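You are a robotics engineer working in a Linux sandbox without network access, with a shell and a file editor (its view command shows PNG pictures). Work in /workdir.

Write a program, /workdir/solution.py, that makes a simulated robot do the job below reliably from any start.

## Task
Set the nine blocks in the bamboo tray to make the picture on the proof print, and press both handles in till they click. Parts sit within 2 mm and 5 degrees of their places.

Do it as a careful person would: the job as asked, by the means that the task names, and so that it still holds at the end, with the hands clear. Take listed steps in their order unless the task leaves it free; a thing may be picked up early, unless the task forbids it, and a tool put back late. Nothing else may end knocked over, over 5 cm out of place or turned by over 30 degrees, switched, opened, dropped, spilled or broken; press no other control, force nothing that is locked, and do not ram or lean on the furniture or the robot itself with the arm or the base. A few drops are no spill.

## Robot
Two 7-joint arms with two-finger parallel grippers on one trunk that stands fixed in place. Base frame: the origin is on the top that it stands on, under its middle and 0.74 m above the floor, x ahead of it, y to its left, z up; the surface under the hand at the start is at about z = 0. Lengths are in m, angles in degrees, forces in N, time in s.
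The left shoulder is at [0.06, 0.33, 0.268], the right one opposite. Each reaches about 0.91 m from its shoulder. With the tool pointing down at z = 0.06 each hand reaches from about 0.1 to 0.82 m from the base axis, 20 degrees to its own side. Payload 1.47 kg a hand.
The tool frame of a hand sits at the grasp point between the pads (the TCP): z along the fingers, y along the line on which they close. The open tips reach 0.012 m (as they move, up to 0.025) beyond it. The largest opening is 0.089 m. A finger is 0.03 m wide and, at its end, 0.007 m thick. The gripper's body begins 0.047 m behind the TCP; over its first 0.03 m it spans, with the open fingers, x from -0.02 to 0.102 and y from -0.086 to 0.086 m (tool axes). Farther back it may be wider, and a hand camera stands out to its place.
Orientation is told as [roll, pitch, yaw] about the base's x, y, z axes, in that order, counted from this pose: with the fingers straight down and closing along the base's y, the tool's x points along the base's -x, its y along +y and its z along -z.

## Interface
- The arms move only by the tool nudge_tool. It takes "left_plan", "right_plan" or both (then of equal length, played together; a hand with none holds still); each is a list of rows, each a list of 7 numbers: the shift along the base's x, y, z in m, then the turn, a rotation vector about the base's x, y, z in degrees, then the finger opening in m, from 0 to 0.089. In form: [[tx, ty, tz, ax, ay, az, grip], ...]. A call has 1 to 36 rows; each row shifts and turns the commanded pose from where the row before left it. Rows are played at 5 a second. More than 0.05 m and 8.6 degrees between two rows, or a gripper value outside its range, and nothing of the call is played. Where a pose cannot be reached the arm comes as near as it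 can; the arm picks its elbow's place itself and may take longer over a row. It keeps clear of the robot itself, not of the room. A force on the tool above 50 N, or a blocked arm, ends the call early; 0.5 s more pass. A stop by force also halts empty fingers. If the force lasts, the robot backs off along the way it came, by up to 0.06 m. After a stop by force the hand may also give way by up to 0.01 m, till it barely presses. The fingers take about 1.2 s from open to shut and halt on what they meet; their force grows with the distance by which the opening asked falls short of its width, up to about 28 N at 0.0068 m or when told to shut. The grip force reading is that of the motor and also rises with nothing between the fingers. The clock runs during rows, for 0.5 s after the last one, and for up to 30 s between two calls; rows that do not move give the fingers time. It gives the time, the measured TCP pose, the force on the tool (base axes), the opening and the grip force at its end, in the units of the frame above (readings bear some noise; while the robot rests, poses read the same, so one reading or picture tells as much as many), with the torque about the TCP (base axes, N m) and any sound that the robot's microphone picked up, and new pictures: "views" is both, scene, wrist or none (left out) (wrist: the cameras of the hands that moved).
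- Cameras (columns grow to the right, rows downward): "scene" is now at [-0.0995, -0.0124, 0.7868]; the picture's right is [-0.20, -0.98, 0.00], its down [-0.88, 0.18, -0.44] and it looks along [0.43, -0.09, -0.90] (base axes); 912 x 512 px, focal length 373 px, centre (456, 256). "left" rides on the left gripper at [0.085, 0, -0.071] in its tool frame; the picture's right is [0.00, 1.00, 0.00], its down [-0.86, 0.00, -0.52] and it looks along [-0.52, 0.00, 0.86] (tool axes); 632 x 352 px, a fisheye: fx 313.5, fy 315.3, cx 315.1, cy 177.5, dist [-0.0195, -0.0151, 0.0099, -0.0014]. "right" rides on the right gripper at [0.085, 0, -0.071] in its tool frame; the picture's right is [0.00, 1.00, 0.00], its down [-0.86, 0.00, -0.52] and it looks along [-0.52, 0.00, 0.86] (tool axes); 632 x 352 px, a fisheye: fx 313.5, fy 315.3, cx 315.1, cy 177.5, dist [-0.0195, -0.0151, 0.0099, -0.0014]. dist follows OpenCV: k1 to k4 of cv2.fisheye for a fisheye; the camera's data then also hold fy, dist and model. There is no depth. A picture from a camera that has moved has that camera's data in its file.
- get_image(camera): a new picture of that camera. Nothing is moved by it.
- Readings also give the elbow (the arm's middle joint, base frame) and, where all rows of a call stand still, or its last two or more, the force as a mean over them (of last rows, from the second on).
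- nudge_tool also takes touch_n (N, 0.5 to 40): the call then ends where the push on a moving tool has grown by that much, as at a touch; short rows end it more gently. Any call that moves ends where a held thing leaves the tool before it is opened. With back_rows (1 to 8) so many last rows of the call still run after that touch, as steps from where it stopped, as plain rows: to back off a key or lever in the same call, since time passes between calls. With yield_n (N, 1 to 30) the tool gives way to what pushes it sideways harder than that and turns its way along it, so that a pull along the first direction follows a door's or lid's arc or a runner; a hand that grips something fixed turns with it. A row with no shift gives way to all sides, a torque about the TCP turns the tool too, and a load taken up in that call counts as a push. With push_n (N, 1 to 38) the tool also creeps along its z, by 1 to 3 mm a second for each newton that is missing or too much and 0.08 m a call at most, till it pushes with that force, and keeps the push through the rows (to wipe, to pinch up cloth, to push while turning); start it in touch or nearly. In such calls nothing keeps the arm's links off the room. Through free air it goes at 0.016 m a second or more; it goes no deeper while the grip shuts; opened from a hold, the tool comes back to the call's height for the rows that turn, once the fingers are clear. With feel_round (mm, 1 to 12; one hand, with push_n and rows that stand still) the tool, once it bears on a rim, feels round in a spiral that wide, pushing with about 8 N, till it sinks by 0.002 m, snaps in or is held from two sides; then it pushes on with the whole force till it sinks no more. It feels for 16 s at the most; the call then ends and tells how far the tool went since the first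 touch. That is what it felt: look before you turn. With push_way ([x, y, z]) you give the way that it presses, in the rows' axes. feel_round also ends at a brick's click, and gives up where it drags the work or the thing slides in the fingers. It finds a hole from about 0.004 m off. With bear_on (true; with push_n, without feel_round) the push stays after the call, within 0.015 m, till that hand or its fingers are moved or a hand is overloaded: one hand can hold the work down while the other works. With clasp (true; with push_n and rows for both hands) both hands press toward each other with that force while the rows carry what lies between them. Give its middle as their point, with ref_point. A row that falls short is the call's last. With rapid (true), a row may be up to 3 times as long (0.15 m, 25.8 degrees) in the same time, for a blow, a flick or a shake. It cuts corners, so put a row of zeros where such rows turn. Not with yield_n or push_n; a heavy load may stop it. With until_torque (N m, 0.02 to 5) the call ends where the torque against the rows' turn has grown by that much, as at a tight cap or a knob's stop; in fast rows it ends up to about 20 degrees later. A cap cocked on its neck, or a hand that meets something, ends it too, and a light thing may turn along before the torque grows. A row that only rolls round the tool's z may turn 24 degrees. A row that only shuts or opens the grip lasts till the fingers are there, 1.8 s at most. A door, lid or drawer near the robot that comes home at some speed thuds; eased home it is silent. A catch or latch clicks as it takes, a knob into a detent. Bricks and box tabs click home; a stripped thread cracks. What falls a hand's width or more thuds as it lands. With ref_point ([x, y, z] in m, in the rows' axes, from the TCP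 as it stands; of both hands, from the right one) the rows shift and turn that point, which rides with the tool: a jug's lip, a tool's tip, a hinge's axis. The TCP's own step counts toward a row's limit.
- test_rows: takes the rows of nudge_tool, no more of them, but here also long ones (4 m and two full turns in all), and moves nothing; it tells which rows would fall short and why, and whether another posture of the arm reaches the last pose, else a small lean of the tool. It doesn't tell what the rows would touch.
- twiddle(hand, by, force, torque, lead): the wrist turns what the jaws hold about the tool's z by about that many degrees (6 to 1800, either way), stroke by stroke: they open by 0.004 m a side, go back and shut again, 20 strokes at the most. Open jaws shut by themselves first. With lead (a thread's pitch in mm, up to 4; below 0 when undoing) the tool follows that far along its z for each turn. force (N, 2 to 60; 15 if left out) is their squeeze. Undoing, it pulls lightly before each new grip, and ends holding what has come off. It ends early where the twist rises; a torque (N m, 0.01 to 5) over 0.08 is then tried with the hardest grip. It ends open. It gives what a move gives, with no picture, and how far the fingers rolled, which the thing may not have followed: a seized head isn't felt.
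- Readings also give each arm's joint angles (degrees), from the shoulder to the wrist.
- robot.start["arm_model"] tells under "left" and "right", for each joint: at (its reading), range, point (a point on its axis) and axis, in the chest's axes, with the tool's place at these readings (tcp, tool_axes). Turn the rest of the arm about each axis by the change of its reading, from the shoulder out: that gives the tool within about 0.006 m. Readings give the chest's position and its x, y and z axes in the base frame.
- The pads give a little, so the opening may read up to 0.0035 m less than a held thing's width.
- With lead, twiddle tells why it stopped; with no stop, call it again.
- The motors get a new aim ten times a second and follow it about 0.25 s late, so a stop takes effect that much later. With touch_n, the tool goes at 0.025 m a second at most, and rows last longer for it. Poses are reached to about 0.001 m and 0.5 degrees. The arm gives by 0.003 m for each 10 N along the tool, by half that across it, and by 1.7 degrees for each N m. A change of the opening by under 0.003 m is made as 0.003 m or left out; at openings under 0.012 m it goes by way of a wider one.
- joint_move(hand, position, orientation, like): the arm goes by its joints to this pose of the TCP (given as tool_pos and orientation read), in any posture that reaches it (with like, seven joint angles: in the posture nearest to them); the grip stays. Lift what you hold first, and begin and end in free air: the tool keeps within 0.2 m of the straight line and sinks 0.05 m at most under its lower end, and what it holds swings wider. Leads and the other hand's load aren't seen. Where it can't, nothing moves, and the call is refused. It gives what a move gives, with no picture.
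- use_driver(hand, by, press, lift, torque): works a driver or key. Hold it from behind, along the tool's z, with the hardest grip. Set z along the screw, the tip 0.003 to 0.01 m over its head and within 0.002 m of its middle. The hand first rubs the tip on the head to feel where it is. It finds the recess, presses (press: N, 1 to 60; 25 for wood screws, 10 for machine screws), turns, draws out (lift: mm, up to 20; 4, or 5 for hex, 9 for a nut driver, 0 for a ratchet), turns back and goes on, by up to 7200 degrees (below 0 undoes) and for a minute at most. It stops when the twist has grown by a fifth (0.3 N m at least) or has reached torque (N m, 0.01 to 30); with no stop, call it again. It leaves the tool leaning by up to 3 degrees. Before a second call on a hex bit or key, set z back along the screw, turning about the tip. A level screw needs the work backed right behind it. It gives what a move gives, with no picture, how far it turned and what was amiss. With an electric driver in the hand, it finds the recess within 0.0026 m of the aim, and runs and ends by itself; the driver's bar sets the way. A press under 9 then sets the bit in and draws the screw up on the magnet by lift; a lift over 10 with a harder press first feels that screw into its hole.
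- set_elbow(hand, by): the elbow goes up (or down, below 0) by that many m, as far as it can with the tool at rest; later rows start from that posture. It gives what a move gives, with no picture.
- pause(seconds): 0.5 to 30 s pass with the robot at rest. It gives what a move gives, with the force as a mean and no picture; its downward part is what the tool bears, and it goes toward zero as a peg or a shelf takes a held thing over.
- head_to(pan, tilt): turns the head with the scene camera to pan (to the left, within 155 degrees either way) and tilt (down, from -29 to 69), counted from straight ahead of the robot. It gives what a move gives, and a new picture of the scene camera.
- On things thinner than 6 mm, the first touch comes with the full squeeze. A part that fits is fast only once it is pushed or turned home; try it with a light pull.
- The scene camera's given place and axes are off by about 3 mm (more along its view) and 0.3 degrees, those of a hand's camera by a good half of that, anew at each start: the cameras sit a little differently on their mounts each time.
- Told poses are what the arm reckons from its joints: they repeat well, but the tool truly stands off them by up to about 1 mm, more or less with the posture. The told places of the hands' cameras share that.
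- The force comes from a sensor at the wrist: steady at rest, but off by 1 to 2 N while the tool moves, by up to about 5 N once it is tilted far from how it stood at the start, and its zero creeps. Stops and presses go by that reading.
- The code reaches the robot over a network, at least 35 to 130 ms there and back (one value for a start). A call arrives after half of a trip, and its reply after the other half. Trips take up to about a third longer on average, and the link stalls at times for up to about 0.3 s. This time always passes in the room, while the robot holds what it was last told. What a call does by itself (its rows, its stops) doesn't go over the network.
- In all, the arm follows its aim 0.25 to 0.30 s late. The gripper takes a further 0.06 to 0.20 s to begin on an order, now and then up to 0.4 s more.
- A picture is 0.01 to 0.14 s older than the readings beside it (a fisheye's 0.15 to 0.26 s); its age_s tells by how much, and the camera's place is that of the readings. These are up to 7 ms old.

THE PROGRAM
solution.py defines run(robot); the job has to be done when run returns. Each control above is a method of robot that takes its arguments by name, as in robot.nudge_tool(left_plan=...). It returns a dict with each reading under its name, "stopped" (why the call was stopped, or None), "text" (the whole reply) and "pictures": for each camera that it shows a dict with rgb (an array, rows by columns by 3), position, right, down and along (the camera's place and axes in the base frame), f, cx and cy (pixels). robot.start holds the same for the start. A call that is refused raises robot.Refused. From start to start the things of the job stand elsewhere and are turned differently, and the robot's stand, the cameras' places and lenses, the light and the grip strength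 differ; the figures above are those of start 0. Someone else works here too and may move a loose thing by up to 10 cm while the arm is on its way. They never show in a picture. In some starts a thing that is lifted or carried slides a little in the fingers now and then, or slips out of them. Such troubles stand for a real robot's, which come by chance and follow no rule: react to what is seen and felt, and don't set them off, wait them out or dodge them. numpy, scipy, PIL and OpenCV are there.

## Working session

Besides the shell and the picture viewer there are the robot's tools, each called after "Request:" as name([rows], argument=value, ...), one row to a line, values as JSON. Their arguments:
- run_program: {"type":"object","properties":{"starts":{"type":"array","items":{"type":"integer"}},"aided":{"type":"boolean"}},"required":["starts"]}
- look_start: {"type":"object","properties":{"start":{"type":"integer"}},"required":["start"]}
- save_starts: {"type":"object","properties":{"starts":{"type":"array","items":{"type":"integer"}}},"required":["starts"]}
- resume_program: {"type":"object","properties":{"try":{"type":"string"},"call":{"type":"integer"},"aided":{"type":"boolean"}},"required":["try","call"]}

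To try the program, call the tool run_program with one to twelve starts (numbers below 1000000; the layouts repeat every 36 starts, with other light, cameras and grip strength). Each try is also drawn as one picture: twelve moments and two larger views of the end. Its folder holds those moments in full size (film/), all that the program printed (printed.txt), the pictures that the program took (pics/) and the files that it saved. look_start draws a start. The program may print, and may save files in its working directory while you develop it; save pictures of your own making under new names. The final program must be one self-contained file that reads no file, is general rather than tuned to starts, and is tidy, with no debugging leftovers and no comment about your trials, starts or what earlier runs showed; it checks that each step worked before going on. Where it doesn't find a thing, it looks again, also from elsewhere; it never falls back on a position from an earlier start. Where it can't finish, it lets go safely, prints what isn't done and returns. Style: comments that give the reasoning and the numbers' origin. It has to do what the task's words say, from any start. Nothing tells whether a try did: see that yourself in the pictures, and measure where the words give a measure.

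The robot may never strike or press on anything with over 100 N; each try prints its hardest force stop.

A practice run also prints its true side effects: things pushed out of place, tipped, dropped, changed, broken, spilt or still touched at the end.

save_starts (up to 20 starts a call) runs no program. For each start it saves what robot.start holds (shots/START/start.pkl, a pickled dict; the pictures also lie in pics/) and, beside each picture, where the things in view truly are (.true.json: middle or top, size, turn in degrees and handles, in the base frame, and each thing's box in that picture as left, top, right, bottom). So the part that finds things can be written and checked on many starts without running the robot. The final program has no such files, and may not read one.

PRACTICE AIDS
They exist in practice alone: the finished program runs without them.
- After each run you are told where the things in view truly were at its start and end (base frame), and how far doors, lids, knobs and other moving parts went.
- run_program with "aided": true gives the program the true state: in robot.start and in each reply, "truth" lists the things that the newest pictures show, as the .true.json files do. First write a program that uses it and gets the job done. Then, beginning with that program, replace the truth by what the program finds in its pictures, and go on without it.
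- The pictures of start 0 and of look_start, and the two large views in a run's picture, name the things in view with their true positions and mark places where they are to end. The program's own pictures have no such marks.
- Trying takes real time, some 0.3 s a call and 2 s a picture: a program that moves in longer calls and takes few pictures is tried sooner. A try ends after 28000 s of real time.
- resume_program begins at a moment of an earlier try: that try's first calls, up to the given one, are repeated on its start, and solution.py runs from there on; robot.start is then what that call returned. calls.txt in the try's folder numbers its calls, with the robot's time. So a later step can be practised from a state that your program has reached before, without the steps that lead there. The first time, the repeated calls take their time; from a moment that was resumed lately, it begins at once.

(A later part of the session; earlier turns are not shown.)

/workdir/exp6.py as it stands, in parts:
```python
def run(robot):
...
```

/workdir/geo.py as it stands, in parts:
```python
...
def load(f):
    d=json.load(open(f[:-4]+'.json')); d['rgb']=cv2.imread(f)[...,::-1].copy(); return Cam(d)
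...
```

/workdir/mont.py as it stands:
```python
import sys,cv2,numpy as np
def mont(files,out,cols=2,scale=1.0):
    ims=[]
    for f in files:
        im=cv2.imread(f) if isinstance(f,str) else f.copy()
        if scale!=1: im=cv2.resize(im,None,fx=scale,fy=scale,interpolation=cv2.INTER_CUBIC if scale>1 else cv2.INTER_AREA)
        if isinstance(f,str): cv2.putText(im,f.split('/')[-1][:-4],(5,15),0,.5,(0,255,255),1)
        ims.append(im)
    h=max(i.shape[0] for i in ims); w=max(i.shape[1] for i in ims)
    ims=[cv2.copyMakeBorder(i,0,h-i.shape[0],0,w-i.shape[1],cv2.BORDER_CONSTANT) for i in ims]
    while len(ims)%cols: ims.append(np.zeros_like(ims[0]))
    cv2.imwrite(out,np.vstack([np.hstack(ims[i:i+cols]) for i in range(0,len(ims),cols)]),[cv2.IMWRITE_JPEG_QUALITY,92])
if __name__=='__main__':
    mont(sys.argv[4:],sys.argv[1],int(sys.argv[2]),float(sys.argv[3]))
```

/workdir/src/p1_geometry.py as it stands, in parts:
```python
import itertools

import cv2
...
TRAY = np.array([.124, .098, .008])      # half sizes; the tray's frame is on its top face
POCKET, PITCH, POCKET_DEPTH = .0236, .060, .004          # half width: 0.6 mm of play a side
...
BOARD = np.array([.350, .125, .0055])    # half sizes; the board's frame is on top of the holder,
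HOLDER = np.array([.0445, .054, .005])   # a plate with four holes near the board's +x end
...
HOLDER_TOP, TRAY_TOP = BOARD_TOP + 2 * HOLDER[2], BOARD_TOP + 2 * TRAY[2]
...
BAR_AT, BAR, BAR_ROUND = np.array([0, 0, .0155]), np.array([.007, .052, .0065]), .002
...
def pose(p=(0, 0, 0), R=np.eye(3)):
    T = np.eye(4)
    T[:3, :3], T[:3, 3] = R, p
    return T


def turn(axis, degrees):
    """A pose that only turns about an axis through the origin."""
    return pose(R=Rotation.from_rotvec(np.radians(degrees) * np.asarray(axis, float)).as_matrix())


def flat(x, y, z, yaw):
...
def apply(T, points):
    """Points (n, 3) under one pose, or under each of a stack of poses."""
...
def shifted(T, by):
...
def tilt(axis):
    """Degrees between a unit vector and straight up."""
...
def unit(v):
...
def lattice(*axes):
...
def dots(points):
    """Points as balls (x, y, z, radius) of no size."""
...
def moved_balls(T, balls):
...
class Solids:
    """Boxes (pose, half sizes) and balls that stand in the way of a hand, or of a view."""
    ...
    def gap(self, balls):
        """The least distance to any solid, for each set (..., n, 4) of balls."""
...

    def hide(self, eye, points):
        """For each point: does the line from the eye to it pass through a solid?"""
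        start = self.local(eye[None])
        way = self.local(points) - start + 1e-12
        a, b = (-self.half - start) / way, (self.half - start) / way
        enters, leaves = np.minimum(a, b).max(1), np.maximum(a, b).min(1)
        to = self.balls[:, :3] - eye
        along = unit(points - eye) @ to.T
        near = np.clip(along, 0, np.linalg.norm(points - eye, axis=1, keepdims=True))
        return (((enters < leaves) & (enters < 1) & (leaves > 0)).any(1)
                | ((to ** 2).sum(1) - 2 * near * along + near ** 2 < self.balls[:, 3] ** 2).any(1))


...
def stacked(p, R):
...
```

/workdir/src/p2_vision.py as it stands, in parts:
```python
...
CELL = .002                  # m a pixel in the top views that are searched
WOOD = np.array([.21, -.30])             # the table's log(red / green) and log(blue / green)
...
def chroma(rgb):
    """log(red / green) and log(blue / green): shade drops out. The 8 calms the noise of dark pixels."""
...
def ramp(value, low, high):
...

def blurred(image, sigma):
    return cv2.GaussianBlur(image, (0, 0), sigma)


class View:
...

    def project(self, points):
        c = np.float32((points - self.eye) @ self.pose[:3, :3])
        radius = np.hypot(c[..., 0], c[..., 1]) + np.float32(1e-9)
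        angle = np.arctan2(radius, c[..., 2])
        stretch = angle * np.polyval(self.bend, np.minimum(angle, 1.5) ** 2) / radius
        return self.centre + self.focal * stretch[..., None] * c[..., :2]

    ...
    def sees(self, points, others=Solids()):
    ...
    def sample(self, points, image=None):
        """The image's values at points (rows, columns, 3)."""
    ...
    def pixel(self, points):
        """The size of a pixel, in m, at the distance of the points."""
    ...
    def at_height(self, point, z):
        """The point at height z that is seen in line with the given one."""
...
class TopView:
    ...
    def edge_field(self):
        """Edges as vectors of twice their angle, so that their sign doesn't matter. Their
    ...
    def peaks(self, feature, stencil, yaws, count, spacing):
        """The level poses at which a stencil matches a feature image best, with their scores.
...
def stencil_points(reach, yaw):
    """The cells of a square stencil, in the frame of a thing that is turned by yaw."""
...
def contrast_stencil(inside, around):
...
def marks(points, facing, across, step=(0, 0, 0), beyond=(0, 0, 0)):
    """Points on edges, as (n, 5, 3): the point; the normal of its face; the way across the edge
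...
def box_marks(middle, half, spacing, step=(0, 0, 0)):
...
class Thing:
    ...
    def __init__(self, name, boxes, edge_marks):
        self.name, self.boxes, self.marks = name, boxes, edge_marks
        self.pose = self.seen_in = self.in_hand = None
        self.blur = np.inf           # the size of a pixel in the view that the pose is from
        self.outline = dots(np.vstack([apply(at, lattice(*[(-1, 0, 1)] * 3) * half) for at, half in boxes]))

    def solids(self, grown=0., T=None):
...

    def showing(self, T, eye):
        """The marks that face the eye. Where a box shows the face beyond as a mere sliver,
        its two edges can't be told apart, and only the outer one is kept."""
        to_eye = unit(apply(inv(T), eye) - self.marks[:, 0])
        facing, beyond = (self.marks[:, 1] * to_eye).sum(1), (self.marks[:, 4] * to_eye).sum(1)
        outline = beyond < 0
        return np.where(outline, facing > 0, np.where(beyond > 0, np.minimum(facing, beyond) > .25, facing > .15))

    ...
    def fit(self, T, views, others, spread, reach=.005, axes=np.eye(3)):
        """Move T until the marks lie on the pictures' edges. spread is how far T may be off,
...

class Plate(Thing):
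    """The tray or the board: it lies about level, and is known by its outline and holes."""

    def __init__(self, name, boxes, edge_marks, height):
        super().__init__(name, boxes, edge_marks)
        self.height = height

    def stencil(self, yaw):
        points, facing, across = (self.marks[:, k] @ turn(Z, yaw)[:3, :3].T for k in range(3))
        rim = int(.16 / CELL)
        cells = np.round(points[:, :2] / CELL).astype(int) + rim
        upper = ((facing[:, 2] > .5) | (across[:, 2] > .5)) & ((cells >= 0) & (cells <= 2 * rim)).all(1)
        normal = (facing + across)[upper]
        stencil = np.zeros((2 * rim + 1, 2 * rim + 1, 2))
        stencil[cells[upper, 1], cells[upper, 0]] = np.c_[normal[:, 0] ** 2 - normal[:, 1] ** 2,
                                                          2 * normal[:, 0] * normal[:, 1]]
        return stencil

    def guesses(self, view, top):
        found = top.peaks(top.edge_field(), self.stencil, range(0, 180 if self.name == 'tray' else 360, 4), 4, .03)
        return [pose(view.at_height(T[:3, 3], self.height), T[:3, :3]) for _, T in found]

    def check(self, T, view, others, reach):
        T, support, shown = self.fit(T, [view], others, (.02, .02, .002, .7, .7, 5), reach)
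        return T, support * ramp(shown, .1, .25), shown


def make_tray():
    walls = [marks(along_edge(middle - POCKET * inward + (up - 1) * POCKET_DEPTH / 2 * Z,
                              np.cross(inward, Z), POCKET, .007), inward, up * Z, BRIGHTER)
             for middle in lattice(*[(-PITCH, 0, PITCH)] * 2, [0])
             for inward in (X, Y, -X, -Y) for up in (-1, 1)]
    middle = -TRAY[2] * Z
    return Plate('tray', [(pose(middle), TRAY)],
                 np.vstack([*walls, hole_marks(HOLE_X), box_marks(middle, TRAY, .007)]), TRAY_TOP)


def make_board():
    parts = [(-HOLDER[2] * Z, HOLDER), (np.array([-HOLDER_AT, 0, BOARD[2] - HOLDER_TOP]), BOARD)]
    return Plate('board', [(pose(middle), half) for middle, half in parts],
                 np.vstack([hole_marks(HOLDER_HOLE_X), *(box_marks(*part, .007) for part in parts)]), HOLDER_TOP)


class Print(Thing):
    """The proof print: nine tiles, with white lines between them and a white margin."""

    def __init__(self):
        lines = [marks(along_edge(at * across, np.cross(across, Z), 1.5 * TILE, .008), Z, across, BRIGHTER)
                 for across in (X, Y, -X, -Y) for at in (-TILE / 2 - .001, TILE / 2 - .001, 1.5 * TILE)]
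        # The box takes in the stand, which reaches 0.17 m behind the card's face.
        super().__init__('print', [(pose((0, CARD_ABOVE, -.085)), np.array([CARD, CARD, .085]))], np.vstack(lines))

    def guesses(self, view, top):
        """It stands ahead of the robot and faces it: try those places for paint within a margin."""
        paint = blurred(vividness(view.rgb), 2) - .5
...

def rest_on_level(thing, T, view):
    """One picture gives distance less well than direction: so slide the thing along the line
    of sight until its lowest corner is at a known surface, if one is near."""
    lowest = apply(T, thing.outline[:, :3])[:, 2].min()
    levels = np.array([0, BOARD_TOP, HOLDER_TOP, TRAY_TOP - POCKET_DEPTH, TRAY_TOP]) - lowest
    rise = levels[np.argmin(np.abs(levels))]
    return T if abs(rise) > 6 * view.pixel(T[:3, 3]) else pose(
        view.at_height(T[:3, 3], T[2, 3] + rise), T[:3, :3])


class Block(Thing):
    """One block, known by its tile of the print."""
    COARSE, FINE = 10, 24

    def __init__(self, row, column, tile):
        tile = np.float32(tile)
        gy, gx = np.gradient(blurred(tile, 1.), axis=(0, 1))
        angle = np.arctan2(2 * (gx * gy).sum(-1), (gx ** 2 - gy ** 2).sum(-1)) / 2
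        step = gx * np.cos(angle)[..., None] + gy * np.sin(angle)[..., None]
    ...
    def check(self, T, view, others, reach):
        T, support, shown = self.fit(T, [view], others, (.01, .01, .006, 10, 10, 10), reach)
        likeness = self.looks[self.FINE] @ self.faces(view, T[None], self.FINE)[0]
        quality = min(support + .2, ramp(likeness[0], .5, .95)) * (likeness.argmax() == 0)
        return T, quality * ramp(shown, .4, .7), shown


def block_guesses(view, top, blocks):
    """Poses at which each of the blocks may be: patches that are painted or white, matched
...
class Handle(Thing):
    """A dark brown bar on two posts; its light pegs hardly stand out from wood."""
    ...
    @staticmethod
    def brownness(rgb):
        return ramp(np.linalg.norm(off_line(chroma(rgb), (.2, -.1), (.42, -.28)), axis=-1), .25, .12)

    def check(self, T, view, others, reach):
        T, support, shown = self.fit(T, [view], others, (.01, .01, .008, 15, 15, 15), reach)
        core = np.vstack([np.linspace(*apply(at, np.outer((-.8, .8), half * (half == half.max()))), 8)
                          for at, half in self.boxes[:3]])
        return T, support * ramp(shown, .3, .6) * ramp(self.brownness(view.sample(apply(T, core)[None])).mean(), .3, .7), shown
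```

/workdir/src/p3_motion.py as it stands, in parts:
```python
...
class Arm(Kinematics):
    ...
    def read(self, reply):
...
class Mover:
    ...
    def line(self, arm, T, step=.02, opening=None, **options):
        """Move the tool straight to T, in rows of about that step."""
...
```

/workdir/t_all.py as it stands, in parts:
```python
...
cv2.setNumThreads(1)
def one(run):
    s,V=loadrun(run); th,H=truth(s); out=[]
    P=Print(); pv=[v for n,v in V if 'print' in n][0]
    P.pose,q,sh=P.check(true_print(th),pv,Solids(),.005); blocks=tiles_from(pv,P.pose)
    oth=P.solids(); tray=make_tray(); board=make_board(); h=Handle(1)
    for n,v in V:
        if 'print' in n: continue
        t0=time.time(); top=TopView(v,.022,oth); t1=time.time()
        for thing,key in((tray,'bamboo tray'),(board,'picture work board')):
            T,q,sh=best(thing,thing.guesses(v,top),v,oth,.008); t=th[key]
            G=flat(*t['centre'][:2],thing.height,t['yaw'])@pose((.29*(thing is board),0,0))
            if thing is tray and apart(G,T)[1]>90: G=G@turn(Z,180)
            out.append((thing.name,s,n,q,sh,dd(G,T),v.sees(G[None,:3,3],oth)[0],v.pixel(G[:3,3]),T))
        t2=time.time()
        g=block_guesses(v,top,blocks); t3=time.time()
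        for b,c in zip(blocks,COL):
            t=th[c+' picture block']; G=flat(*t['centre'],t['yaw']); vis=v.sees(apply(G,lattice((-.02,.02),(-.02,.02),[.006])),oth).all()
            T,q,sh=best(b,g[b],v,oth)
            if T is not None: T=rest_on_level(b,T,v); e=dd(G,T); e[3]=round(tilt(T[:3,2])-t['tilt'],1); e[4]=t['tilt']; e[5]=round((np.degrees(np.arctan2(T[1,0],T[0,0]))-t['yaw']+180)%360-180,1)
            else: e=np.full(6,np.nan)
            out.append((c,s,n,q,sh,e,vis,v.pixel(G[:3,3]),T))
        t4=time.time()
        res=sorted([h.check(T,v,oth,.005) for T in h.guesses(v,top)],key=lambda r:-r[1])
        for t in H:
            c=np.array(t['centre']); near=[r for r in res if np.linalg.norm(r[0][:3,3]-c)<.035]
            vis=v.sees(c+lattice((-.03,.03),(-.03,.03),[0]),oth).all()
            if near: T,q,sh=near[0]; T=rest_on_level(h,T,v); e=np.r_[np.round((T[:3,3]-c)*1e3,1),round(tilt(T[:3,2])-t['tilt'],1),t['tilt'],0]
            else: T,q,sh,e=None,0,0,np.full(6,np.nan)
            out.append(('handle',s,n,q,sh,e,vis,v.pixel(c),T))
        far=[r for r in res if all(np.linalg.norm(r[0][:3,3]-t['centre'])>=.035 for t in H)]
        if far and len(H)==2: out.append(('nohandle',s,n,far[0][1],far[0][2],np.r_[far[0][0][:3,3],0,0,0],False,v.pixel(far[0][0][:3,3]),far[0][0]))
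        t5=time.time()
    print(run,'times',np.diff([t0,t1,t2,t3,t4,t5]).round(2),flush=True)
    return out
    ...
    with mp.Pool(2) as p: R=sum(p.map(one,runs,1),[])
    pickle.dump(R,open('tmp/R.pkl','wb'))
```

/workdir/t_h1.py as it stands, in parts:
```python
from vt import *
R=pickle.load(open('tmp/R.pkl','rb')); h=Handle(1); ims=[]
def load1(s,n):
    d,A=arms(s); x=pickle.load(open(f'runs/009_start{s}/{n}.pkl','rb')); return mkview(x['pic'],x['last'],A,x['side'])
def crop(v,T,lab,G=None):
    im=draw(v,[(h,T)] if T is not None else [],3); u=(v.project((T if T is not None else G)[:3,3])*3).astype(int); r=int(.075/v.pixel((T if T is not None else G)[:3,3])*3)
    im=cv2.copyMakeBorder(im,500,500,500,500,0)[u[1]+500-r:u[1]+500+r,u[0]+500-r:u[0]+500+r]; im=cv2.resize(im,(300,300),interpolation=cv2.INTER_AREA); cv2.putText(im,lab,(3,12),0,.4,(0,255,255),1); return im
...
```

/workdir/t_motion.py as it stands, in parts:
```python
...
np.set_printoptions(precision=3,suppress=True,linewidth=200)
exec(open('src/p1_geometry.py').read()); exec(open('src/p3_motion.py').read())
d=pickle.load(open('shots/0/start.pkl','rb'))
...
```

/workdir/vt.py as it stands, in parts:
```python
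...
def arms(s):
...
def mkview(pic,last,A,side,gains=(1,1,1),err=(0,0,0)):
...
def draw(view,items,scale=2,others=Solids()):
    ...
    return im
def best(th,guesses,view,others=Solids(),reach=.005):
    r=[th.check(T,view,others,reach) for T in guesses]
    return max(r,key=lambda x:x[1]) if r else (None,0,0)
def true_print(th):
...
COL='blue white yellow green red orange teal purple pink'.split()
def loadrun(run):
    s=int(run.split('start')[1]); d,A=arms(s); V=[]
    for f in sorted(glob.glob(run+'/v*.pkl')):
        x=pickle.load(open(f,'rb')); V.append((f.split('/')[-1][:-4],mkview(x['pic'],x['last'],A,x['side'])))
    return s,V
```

View /workdir/tmp/a.jpg

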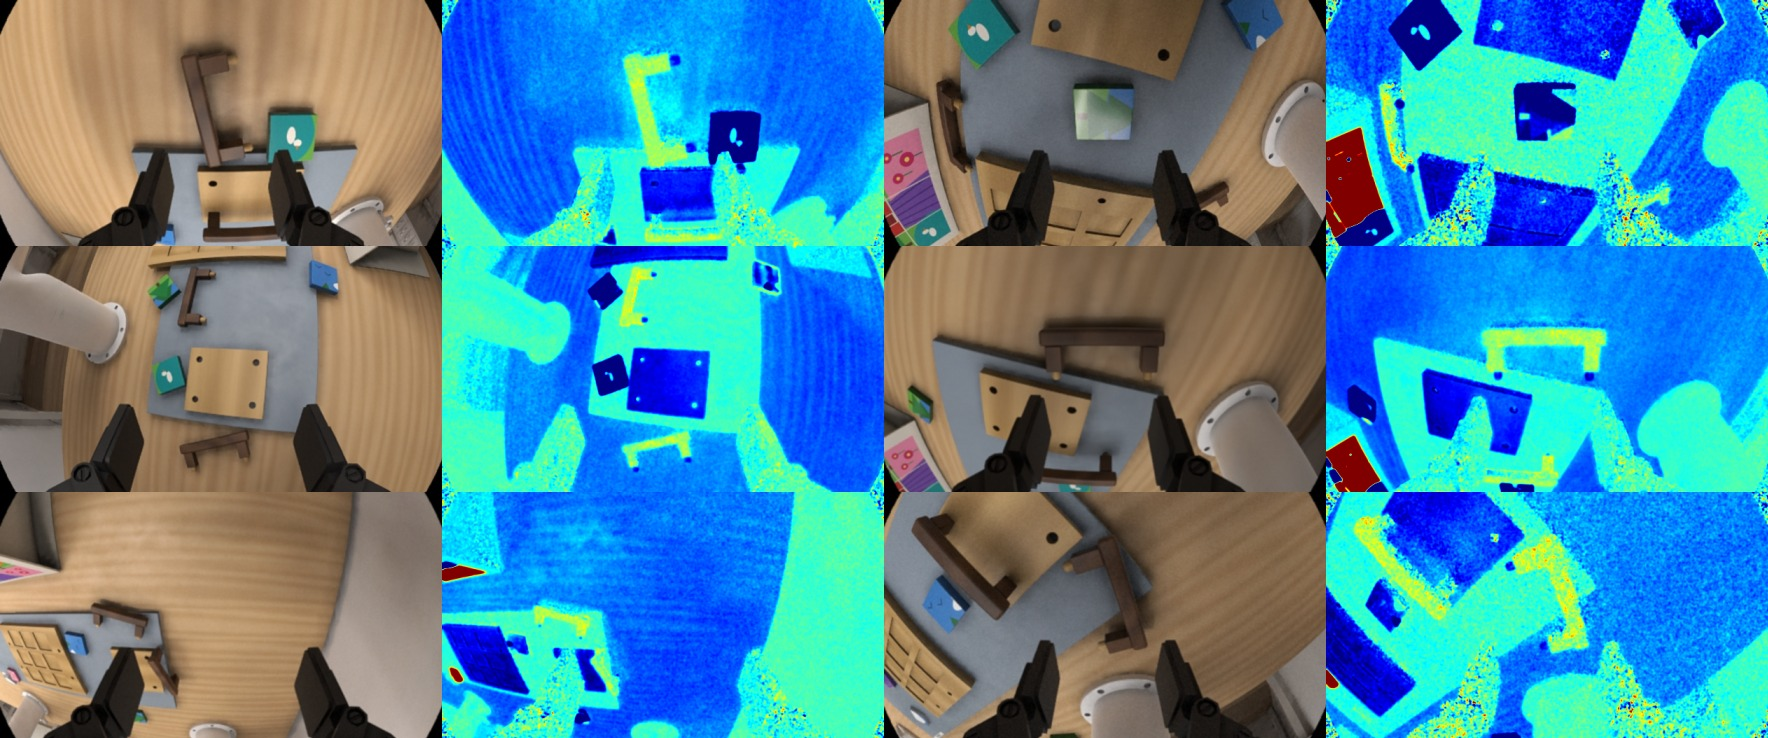

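```bash
cd /workdir && export OMP_NUM_THREADS=1 && python3 - <<'E'
p='src/p1_geometry.py'; s=open(p).read()
s=s.replace("import itertools\n","import copy\nimport itertools\n")
open(p,'w').write(s)
p='src/p2_vision.py'; s=open(p).read()
s=s.replace('''def blurred(image, sigma):
    return cv2.GaussianBlur(image, (0, 0), sigma)
''','''def brownness(rgb):
    """1 for the handles' red brown, which lies a little to the red side of that line."""
    red, blue = chroma(rgb).transpose(2, 0, 1)
    off = red + .7 * blue
    return ramp(off, .03, .11) * ramp(off, .40, .30) * ramp(red, .05, .12)


def blurred(image, sigma):
    return cv2.GaussianBlur(image, (0, 0), sigma)


def white_balance(rgb):
    """Gains that give the table, the commonest colour near WOOD, its usual colour."""
    rgb = blurred(np.float32(rgb), 1)[::3, ::3]
    colours, wood = chroma(rgb[rgb[..., 1] > 50]), WOOD
    for radius in (.15, .1, .06, .04, .04):
        near = colours[np.linalg.norm(colours - wood, axis=1) < radius]
        wood = np.median(near, 0) if len(near) else wood
    return np.exp(np.insert(WOOD - wood, 1, 0))
''')
s=s.replace('''    def project(self, points):
        c = np.float32((points''','''    @functools.cached_property
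    def handles_alone(self):
        """This view with red brown black and all else white; shadows don't show in it."""
        view = copy.copy(self)
        view.rgb = np.dstack([255 * (1 - blurred(brownness(blurred(self.rgb, .7)), .8))] * 3)
        return view

    def project(self, points):
        c = np.float32((points''')
a=s.index('def rest_on_level'); b=s.index('class Block(')
s=s[:a]+s[b:]
s=s.replace('''    def showing(self, T, eye):
        """The marks that face the eye.''','''    def settled(self, T, view, supports, most):
        """One picture gives distance less well than direction: so slide the thing along the
        line of sight, by that much at most, to the lowest place that its supports allow."""
        poses = np.array([pose(view.at_height(T[:3, 3], z), T[:3, :3])
                          for z in T[2, 3] + np.arange(-most, most, .0005)])
        lowest = np.argmax(supports.gap(moved_balls(poses, self.outline)) > -.0003)
        return poses[lowest] if lowest else T

    def showing(self, T, eye):
        """The marks that face the eye.''')
a=s.index('class Plate('); b=s.index('def make_tray')
s=s[:a]+'''class Plate(Thing):
    """The tray or the board: it lies about level, and is known by its outline and holes."""

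    def __init__(self, name, boxes, edge_marks, height, lookalikes, blue):
        super().__init__(name, boxes, edge_marks)
        self.height, self.lookalikes, self.blue = height, lookalikes, blue

    def stencil(self, yaw):
        points, facing, across = (self.marks[:, k] @ turn(Z, yaw)[:3, :3].T for k in range(3))
        rim = int(.16 / CELL)
        cells = np.round(points[:, :2] / CELL).astype(int) + rim
        upper = ((facing[:, 2] > .5) | (across[:, 2] > .5)) & ((cells >= 0) & (cells <= 2 * rim)).all(1)
        normal = (facing + across)[upper]
        stencil = np.zeros((2 * rim + 1, 2 * rim + 1, 2))
        stencil[cells[upper, 1], cells[upper, 0]] = np.c_[normal[:, 0] ** 2 - normal[:, 1] ** 2,
                                                          2 * normal[:, 0] * normal[:, 1]]
        return stencil

    def guesses(self, view, top):
        """The best matches of its edges, and for the very best the poses that look much alike."""
        found = [pose(view.at_height(T[:3, 3], self.height), T[:3, :3])
                 for _, T in top.peaks(top.edge_field(), self.stencil, range(0, 360, 4), 3, .03)]
        return found + [found[0] @ change for change in self.lookalikes]

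    def check(self, T, view, others, supports, reach):
        T, support, shown = self.fit(T, [view], others, (.02, .02, .002, .7, .7, 5), reach)
        at, half = self.boxes[-1]
        points = apply(T @ at, lattice(*[np.linspace(-.9, .9, 15)] * 2, [1]) * half)
        points = points[view.sees(points, others)]
        if len(points) < 10:
            return T, 0., shown
        coloured = np.mean(np.abs(chroma(view.sample(points[None]))[..., 1] - self.blue) < .2)
        return T, support * ramp(shown, .15, .3) * ramp(coloured, .2, .4), shown


'''+s[b:]
s=s.replace('''box_marks(middle, TRAY, .007)]), TRAY_TOP)''','''box_marks(middle, TRAY, .007)]), TRAY_TOP,
                 [pose(PITCH * way) for way in (X, Y, -X, -Y)], -.40)''')
s=s.replace('''for part in parts)]), HOLDER_TOP)''','''for part in parts)]), HOLDER_TOP,
                 [turn(Z, angle) for angle in (90, 180, 270)], .06)''')
s=s.replace('''    def check(self, T, view, others, reach):
        T, support, shown = self.fit(T, [view], others, (.02, .02, .002, .5, .5, 8), 2 * reach)''','''    def check(self, T, view, others, supports, reach):
        T, support, shown = self.fit(T, [view], others, (.02, .02, .002, .5, .5, 8), 2 * reach)''')
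s=s.replace('''    def check(self, T, view, others, reach):
        T, support, shown = self.fit(T, [view], others, (.01, .01, .006, 10, 10, 10), reach)
''','''    def check(self, T, view, others, supports, reach):
        T, support, shown = self.fit(T, [view], others, (.01, .01, .006, 10, 10, 10), reach)
''')
s=s.replace('''        return T, quality * ramp(shown, .4, .7), shown
''','''        return self.settled(T, view, supports, 14 * view.pixel(T[:3, 3])), quality * ramp(shown, .4, .7), shown
''')
a=s.index('''    def guesses(self, view, top):
        """Dark bars''')
s=s[:a]+'''    def guesses(self, view, top):
        """Brown bars, each taken as a handle's at all the ways in which it can lie or stand."""
        def stencil(yaw):
            x, y, _ = np.abs(stencil_points(.070, yaw)).transpose(2, 0, 1)
            return contrast_stencil((x < .007) & (y < .052),
                                    ((np.abs(x - .021) < .005) & (y < .028)) | ((x < .01) & (np.abs(y - .065) < .004)))
        found = []
        for score, at in top.peaks(brownness(blurred(top.rgb, .7)), stencil, range(0, 180, 6), 4, .025):
            for roll in (90, -90, 55, -55, 120, -120, 0, 180) * (score > .25):
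                T = pose(R=at[:3, :3]) @ turn(Y, roll) @ pose(-BAR_AT)
                height = BOARD[2] - apply(T, self.outline[:, :3])[:, 2].min()
                found.append(shifted(T, view.at_height(at[:3, 3], height)))
        return found

    def overlap(self, T, view, others):
        """How well the brown in the picture fills this outline and stays within it (0 to 1)."""
        ray = unit(T[:3, 3] - view.eye)
        across = unit(np.cross(ray, T[:3, 1]))
        points = T[:3, 3] + lattice(np.arange(-.04, .04, .002), np.arange(-.07, .07, .002)) @ [
            across, np.cross(across, ray)]
        points = points[view.sees(points, others)]
        inside, near = (Solids(self.solids(grown, T).boxes[:3]).hide(view.eye, 2 * points - view.eye)
                        for grown in (-.001, .003))
        around = Solids(self.solids(.02, T).boxes[:3]).hide(view.eye, 2 * points - view.eye) & ~near
        if not inside.any():
            return 0.
        brown = ramp(view.handles_alone.sample(points[None])[0, :, 0], 200, 130)
        return brown[inside].sum() / (inside.sum() + brown[around].sum())

    def check(self, T, view, others, supports, reach):
        for share in (2, 1):
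            T = self.settled(T, view, supports, .03)
            T, _, _ = self.fit(T, [view.handles_alone], others, (.01, .01, .002, 15, 15, 15), share * reach)
        T, support, shown = self.fit(T, [view], others, (.003, .003, .002, 5, 5, 5), .0015)
        return T, support * self.overlap(T, view, others) * ramp(shown, .4, .7), shown
'''
open(p,'w').write(s)
p='src/p1_geometry.py'; s=open(p).read()
s=s.replace("import copy\n","import copy\nimport functools\n")
open(p,'w').write(s)

s=open('vt.py').read()
s=s.replace("def best(th,guesses,view,others=Solids(),reach=.005):\n    r=[th.check(T,view,others,reach) for T in guesses]","def best(th,guesses,view,others=Solids(),sup=None,reach=.005):\n    r=[th.check(T,view,others,sup,reach) for T in guesses]")
s=s.replace("mkview(x['pic'],x['last'],A,x['side'])))","mkview(x['pic'],x['last'],A,x['side'],white_balance(d['pictures'][x['side']]['rgb']))))")
s+='''
def true_sup(th):
    t=th['picture work board']; B=flat(*t['centre'][:2],HOLDER_TOP,t['yaw'])@pose((.29,0,0)); t=th['bamboo tray']; G=flat(*t['centre'][:2],TRAY_TOP,t['yaw'])
    return Solids([(pose((0,0,-.5)),np.array([2,2,.5])),(B@pose((-.29,0,BOARD[2]-HOLDER_TOP)),BOARD-[.003,.003,0]),(B@pose((0,0,-.005)),HOLDER-[.003,.02,0]),(G@pose((0,0,-.012)),TRAY-[.003,.003,0])])
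def load1(s,n):
    d,A=arms(s); x=pickle.load(open(f'runs/009_start{s}/{n}.pkl','rb')); return mkview(x['pic'],x['last'],A,x['side'],white_balance(d['pictures'][x['side']]['rgb']))
'''
open('vt.py','w').write(s)
s=open('t_all.py').read()
s=s.replace("P.check(true_print(th),pv,Solids(),.005)","P.check(true_print(th),pv,Solids(),None,.005)").replace("h=Handle(1)","h=Handle(1); sup=true_sup(th)")
s=s.replace("for thing,key in((tray,'bamboo tray'),(board,'picture work board')):","for thing,key in((tray,'bamboo tray'),(board,'picture work board'))*('p' in W):")
s=s.replace("v,oth,.008)","v,oth,sup,.008)").replace("best(b,g[b],v,oth)","best(b,g[b],v,oth,sup)").replace("T=rest_on_level(b,T,v); ","").replace("T=rest_on_level(h,T,v); ","").replace("h.check(T,v,oth,.005)","h.check(T,v,oth,sup,.005)")
s=s.replace("g=block_guesses(v,top,blocks)","g=block_guesses(v,top,blocks) if 'b' in W else 0").replace("zip(blocks,COL):","zip(blocks*('b' in W),COL):").replace("        res=sorted","        if 'h' not in W: t5=t4; continue\n        res=sorted")
s=s.replace("def one(run):","W=sys.argv[2]\ndef one(run):").replace("    print(run,'times'","    if run.endswith('start1'): print(run,'times'")
open('t_all.py','w').write(s)
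s=open('t_h1.py').read()
a=s.index('def load1'); b=s.index('def crop')
open('t_h1.py','w').write(s[:a]+s[b:])
E
time python3 t_all.py 12 h && python3 t_rep.py .5 handle
```

```text
runs/009_start1 times [0.03 0.   0.   0.   0.06]
handle  vis 78 found 64 | acc 107 wrong 23 | q good 0.59/0.74 | rms [2.2 2.3 2.8 7.2 0. ] close 25 [1.9 1.8 2.4 8.2 0. ]
      1 v00_survey q 0.71 sh 1.00 [-0.9 -0.8  7.9 34.5 90.   0. ] True px 1.14
      1 v05_close_tray q 0.58 sh 1.00 [  5.6   1.3   8.6 168.    0.    0. ] True px 0.53
      1 v08_close_blue q 0.55 sh 0.72 [ 9.3 -7.2  4.9 40.1  0.   0. ] False px 0.59
      13 v06_close_tray q 0.74 sh 1.00 [ 0.6  1.   3.9 24.1 90.   0. ] True px 0.63
      19 v01_survey q 0.76 sh 1.00 [ 3.9 -3.   5.9 25.9 90.   0. ] True px 1.16
      19 v08_close_blue q 0.77 sh 0.93 [  8.7   8.8   7.3   4.2 114.    0. ] True px 1.12
      25 v01_survey q 0.58 sh 0.92 [ -0.7   9.2   2.7 -16.2  90.    0. ] True px 1.81
      25 v05_close_tray q 0.65 sh 0.78 [-1.  14.6 16.4 28.6 90.   0. ] False px 0.91
      25 v08_close_blue q 0.60 sh 1.00 [13.3 15.3  7.3 -8.  90.   0. ] True px 1.24
      3 v00_survey q 0.66 sh 1.00 [ -0.2  -6.8  10.5  32.  102.    0. ] True px 1.07
      3 v03_survey q 0.58 sh 1.00 [ -1.7   3.    8.7  19.  102.    0. ] True px 1.27
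      3 v05_close_tray q 0.65 sh 0.65 [ 1.6  8.9 -5.2 61.2  0.   0. ] False px 0.84
      31 v00_survey q 0.73 sh 1.00 [-5.9  0.2 14.7 14.   0.   0. ] True px 0.88
      31 v03_survey q 0.66 sh 1.00 [11.9  3.4 10.3 10.7  0.   0. ] False px 1.39
      31 v05_close_tray q 0.54 sh 1.00 [ -2.3  -1.    8.5 166.8   0.    0. ] True px 0.53
      31 v06_close_tray q 0.82 sh 0.68 [-0.7 -8.1  2.3 54.   0.   0. ] False px 0.85
      31 v07_close_teal q 0.64 sh 0.63 [-1.   7.1 -3.8 79.   0.   0. ] False px 0.77
      31 v07_close_teal q 0.48 sh 1.00 [ -5.7  -1.2   6.  -35.4  89.    0. ] True px 0.59
      32 v03_survey q 0.53 sh 1.00 [ 2.9 10.  16.8 26.6 90.   0. ] True px 1.45
      32 v05_close_tray q 0.57 sh 1.00 [-0.4 -2.2  4.4 23.9 90.   0. ] True px 0.61
      32 v05_close_tray q 0.75 sh 0.94 [ 2.2 -0.6  6.7 26.3 90.   0. ] False px 0.64
      32 v06_close_tray q 0.74 sh 0.97 [ 0.8 -2.8  4.4 25.5 90.   0. ] False px 0.67
      32 v06_close_tray q 0.58 sh 0.94 [ 3.2 -2.5 11.6 40.6 90.   0. ] True px 0.57
      8 v07_close_teal q 0.54 sh 1.00 [ -0.3  -7.5   1.1   1.8 110.    0. ] True px 1.20
nohandle [0.51, 0.5, 0.49, 0.47, 0.47, 0.46, 0.44, 0.4, 0.4, 0.38]
real	2m7.455s
user	3m54.987s
sys	0m2.962s
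```

```bash
cd /workdir && export OMP_NUM_THREADS=1 && cat > t_h1.py <<'E'
from vt import *
R=pickle.load(open('tmp/R.pkl','rb')); h=Handle(1); ims=[]
def crop(v,T,lab,G=None):
    im=draw(v,[(h,T)] if T is not None else [],3); u=(v.project((T if T is not None else G)[:3,3])*3).astype(int); r=int(.075/v.pixel((T if T is not None else G)[:3,3])*3)
    im=cv2.copyMakeBorder(im,500,500,500,500,0)[u[1]+500-r:u[1]+500+r,u[0]+500-r:u[0]+500+r]; im=cv2.resize(im,(250,250),interpolation=cv2.INTER_AREA); cv2.putText(im,lab,(3,12),0,.4,(0,255,255),1); return im
sel=[r for r in R if r[0]=='handle' and r[7]<.0008 and r[6] and (r[3]<.5 or np.abs(r[5][:3]).max()>5 or abs(r[5][3])>12)][:9]
for r in sel:
    if r[8] is not None:
        v=load1(r[1],r[2]); ims.append(crop(v,r[8],f'{r[1]} {r[2]} {r[3]:.2f}')); ims.append(crop(v.handles_alone,r[8],str(r[5][:5])))
mont(ims,'tmp/a.jpg',6)
E
python3 t_h1.py
```

```text
(no output)
```

View /workdir/tmp/a.jpg

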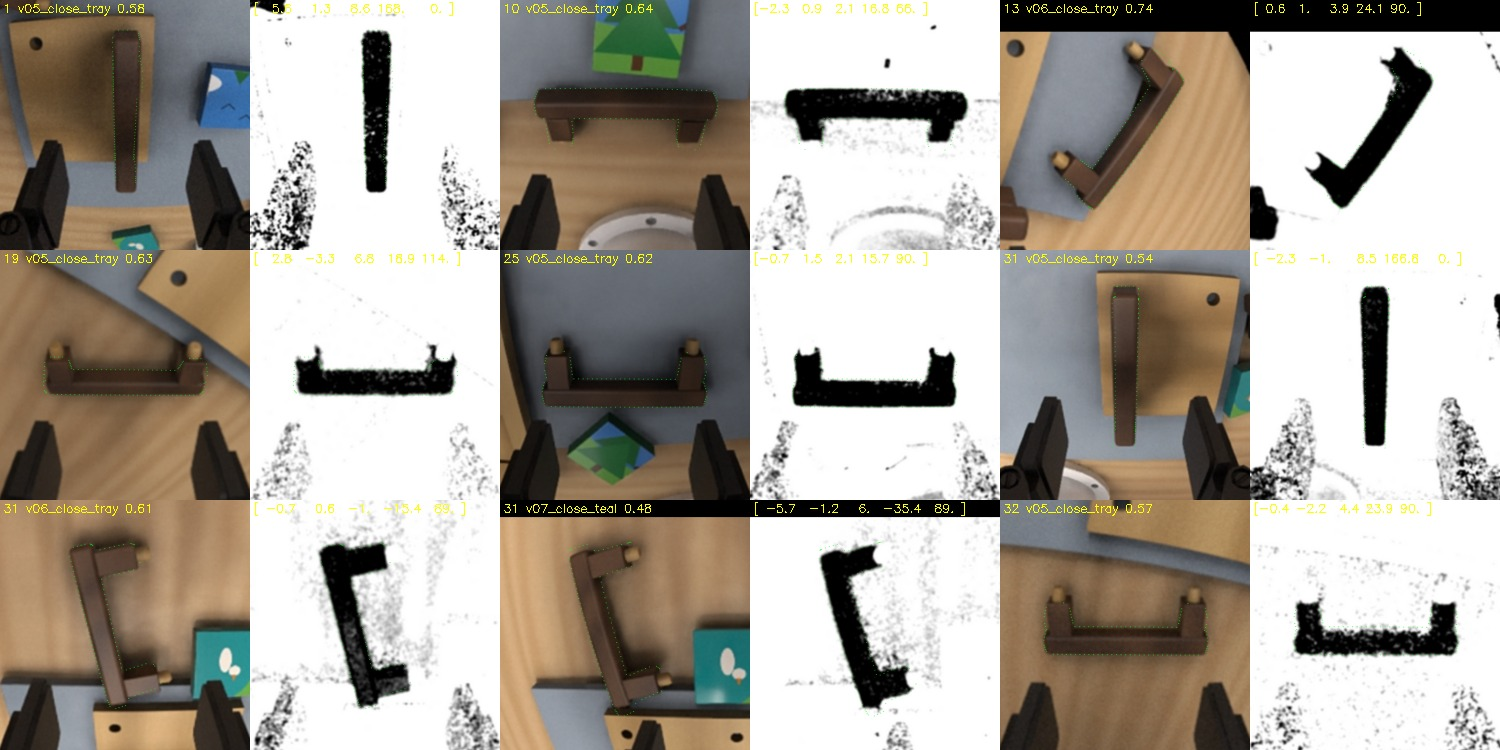

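```bash
cd /workdir && export OMP_NUM_THREADS=1 && python3 - <<'E'
p='src/p1_geometry.py'; s=open(p).read()
s=s.replace('''    def hide(self, eye, points):''','''    def headroom(self, points):
        """How far each set (..., n, 3) of points could sink before it meets a level box."""
        local = self.local(points.reshape(-1, 3))
        over = (np.abs(local[:, :2]) < self.half[:2]).all(1)
        return np.where(over, local[:, 2] - self.half[2], 1).reshape(*points.shape[:-2], -1).min(-1)

    def hide(self, eye, points):''')
open(p,'w').write(s)
p='src/p2_vision.py'; s=open(p).read()
s=s.replace('''        self.outline = dots(np.vstack([apply(at, lattice(*[(-1, 0, 1)] * 3) * half) for at, half in boxes]))''',
'''        self.outline = dots(np.vstack([
            apply(at, lattice(*(np.linspace(-h, h, min(int(h / .005), 10) + 2) for h in half))) for at, half in boxes]))''')
s=s.replace("lowest = np.argmax(supports.gap(moved_balls(poses, self.outline)) > -.0003)","lowest = np.argmax(supports.headroom(apply(poses, self.outline[:, :3])) > -.0003)")
a=s.index('''    def check(self, T, view, others, supports, reach):
        for share in (2, 1):''')
s=s[:a]+'''    def rested(self, T, view, supports):
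        """Its outline tells little of how it is tipped. But it either stands straight, or lies
        as low as what is under it allows."""
        along = unit(T[:3, 1] * [1, 1, 0])
        bar = pose(apply(T, BAR_AT), np.c_[np.cross(along, Z), along, Z])
        roll = 90 * round(np.degrees(np.arctan2(T[:3, 2] @ bar[:3, 0], T[2, 2])) / 90)
        tips = lattice(range(-15, 16, 3), range(-30, 31, 3)) if abs(roll) == 90 else np.zeros((1, 2))
        poses = bar @ stacked(0, Rotation.from_euler('XY', tips + (0, roll), degrees=True).as_matrix()) @ pose(-BAR_AT)
        weight_at = apply(poses, [.6 * BAR_AT])[:, 0, 2] - supports.headroom(apply(poses, self.outline[:, :3]))
        return self.settled(poses[weight_at.argmin()], view, supports, .03)

    def check(self, T, view, others, supports, reach):
        T = self.settled(T, view, supports, .03)
        for share, tipped in ((2, 10), (1, 1)):
            T, _, _ = self.fit(T, [view.handles_alone], others, (.01, .01, .001, tipped, tipped, 15), share * reach)
            T = self.rested(T, view, supports)
        T, support, shown = self.fit(T, [view], others, (.003, .003, .0005, .5, .5, 5), .0015)
        # Seen from an end, one that stands looks just like one on its back, which is far rarer.
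        likely = .8 if tilt(T[:3, 2]) > 150 else 1
        return T, likely * support * self.overlap(T, view, others) * ramp(shown, .4, .7), shown
'''
s=s.replace("for roll in (90, -90, 55, -55, 120, -120, 0, 180) * (score > .25):","for roll in (90, -90, 0, 180) * (score > .25):")
open(p,'w').write(s)
E
time python3 t_all.py 12 h && python3 t_rep.py .5 handle
```

```text
runs/009_start1 times [0.03 0.   0.   0.   0.05]
handle  vis 78 found 61 | acc 87 wrong 5 | q good 0.56/0.74 | rms [1.9 1.9 1.  3.5 0. ] close 27 [1.7 1.3 0.9 3.5 0. ]
      1 v00_survey q 0.50 sh 1.00 [2.5 7.2 8.2 0.1 0.  0. ] True px 0.97
      1 v05_close_tray q 0.41 sh 1.00 [  5.3   1.3   7.7 179.7   0.    0. ] True px 0.53
      10 v00_survey q 0.71 sh 1.00 [-10.2  -0.8  -5.8  23.9  66.    0. ] True px 1.11
      10 v03_survey q 0.42 sh 1.00 [-13.6  -1.6  -6.3  24.   66.    0. ] True px 1.31
      10 v06_close_tray q 0.48 sh 1.00 [ 0.1  0.6 -0.4  0.  90.   0. ] True px 0.61
      13 v00_survey q 0.43 sh 1.00 [-1.1 -3.   4.9 -8.   8.   0. ] True px 1.05
      13 v01_survey q 0.43 sh 1.00 [-0.8  4.7  5.2 -8.   8.   0. ] True px 0.98
      13 v03_survey q 0.47 sh 1.00 [ 0.5  0.7  2.5 17.9 90.   0. ] True px 1.21
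      13 v03_survey q 0.48 sh 1.00 [ 4.5  0.3  4.7 -7.9  8.   0. ] True px 1.29
      13 v06_close_tray q 0.41 sh 1.00 [  3.3  -5.4 -10.5 112.    8.    0. ] True px 0.55
      14 v00_survey q 0.67 sh 0.76 [-4.3  8.7 -6.3  1.  89.   0. ] False px 1.60
      14 v07_close_teal q 0.41 sh 0.96 [ 0.5  0.6  9.2 90.9 89.   0. ] True px 1.06
      19 v08_close_blue q 0.58 sh 0.98 [  9.2   9.1   5.5  -0.2 114.    0. ] True px 1.12
      20 v03_survey q 0.46 sh 1.00 [ -0.9   4.5  -2.7  -8.  116.    0. ] True px 1.10
      20 v07_close_green q 0.47 sh 1.00 [  4.3   2.9  -2.4  -8.  116.    0. ] True px 0.79
      31 v03_survey q 0.64 sh 1.00 [11.2  4.9  8.   0.1  0.   0. ] False px 1.39
      31 v05_close_tray q 0.34 sh 1.00 [ -5.7   0.    8.2 179.8   0.    0. ] True px 0.53
      31 v07_close_teal q 0.48 sh 1.00 [-1.4  0.8 -0.5  1.  89.   0. ] True px 0.59
      8 v07_close_teal q 0.49 sh 1.00 [  1.4  -0.6  -2.6  -8.  110.    0. ] True px 1.20
nohandle [0.44, 0.42, 0.41, 0.41, 0.35, 0.34, 0.34, 0.33, 0.32, 0.32]
real	1m15.496s
user	2m18.557s
sys	0m2.547s
```

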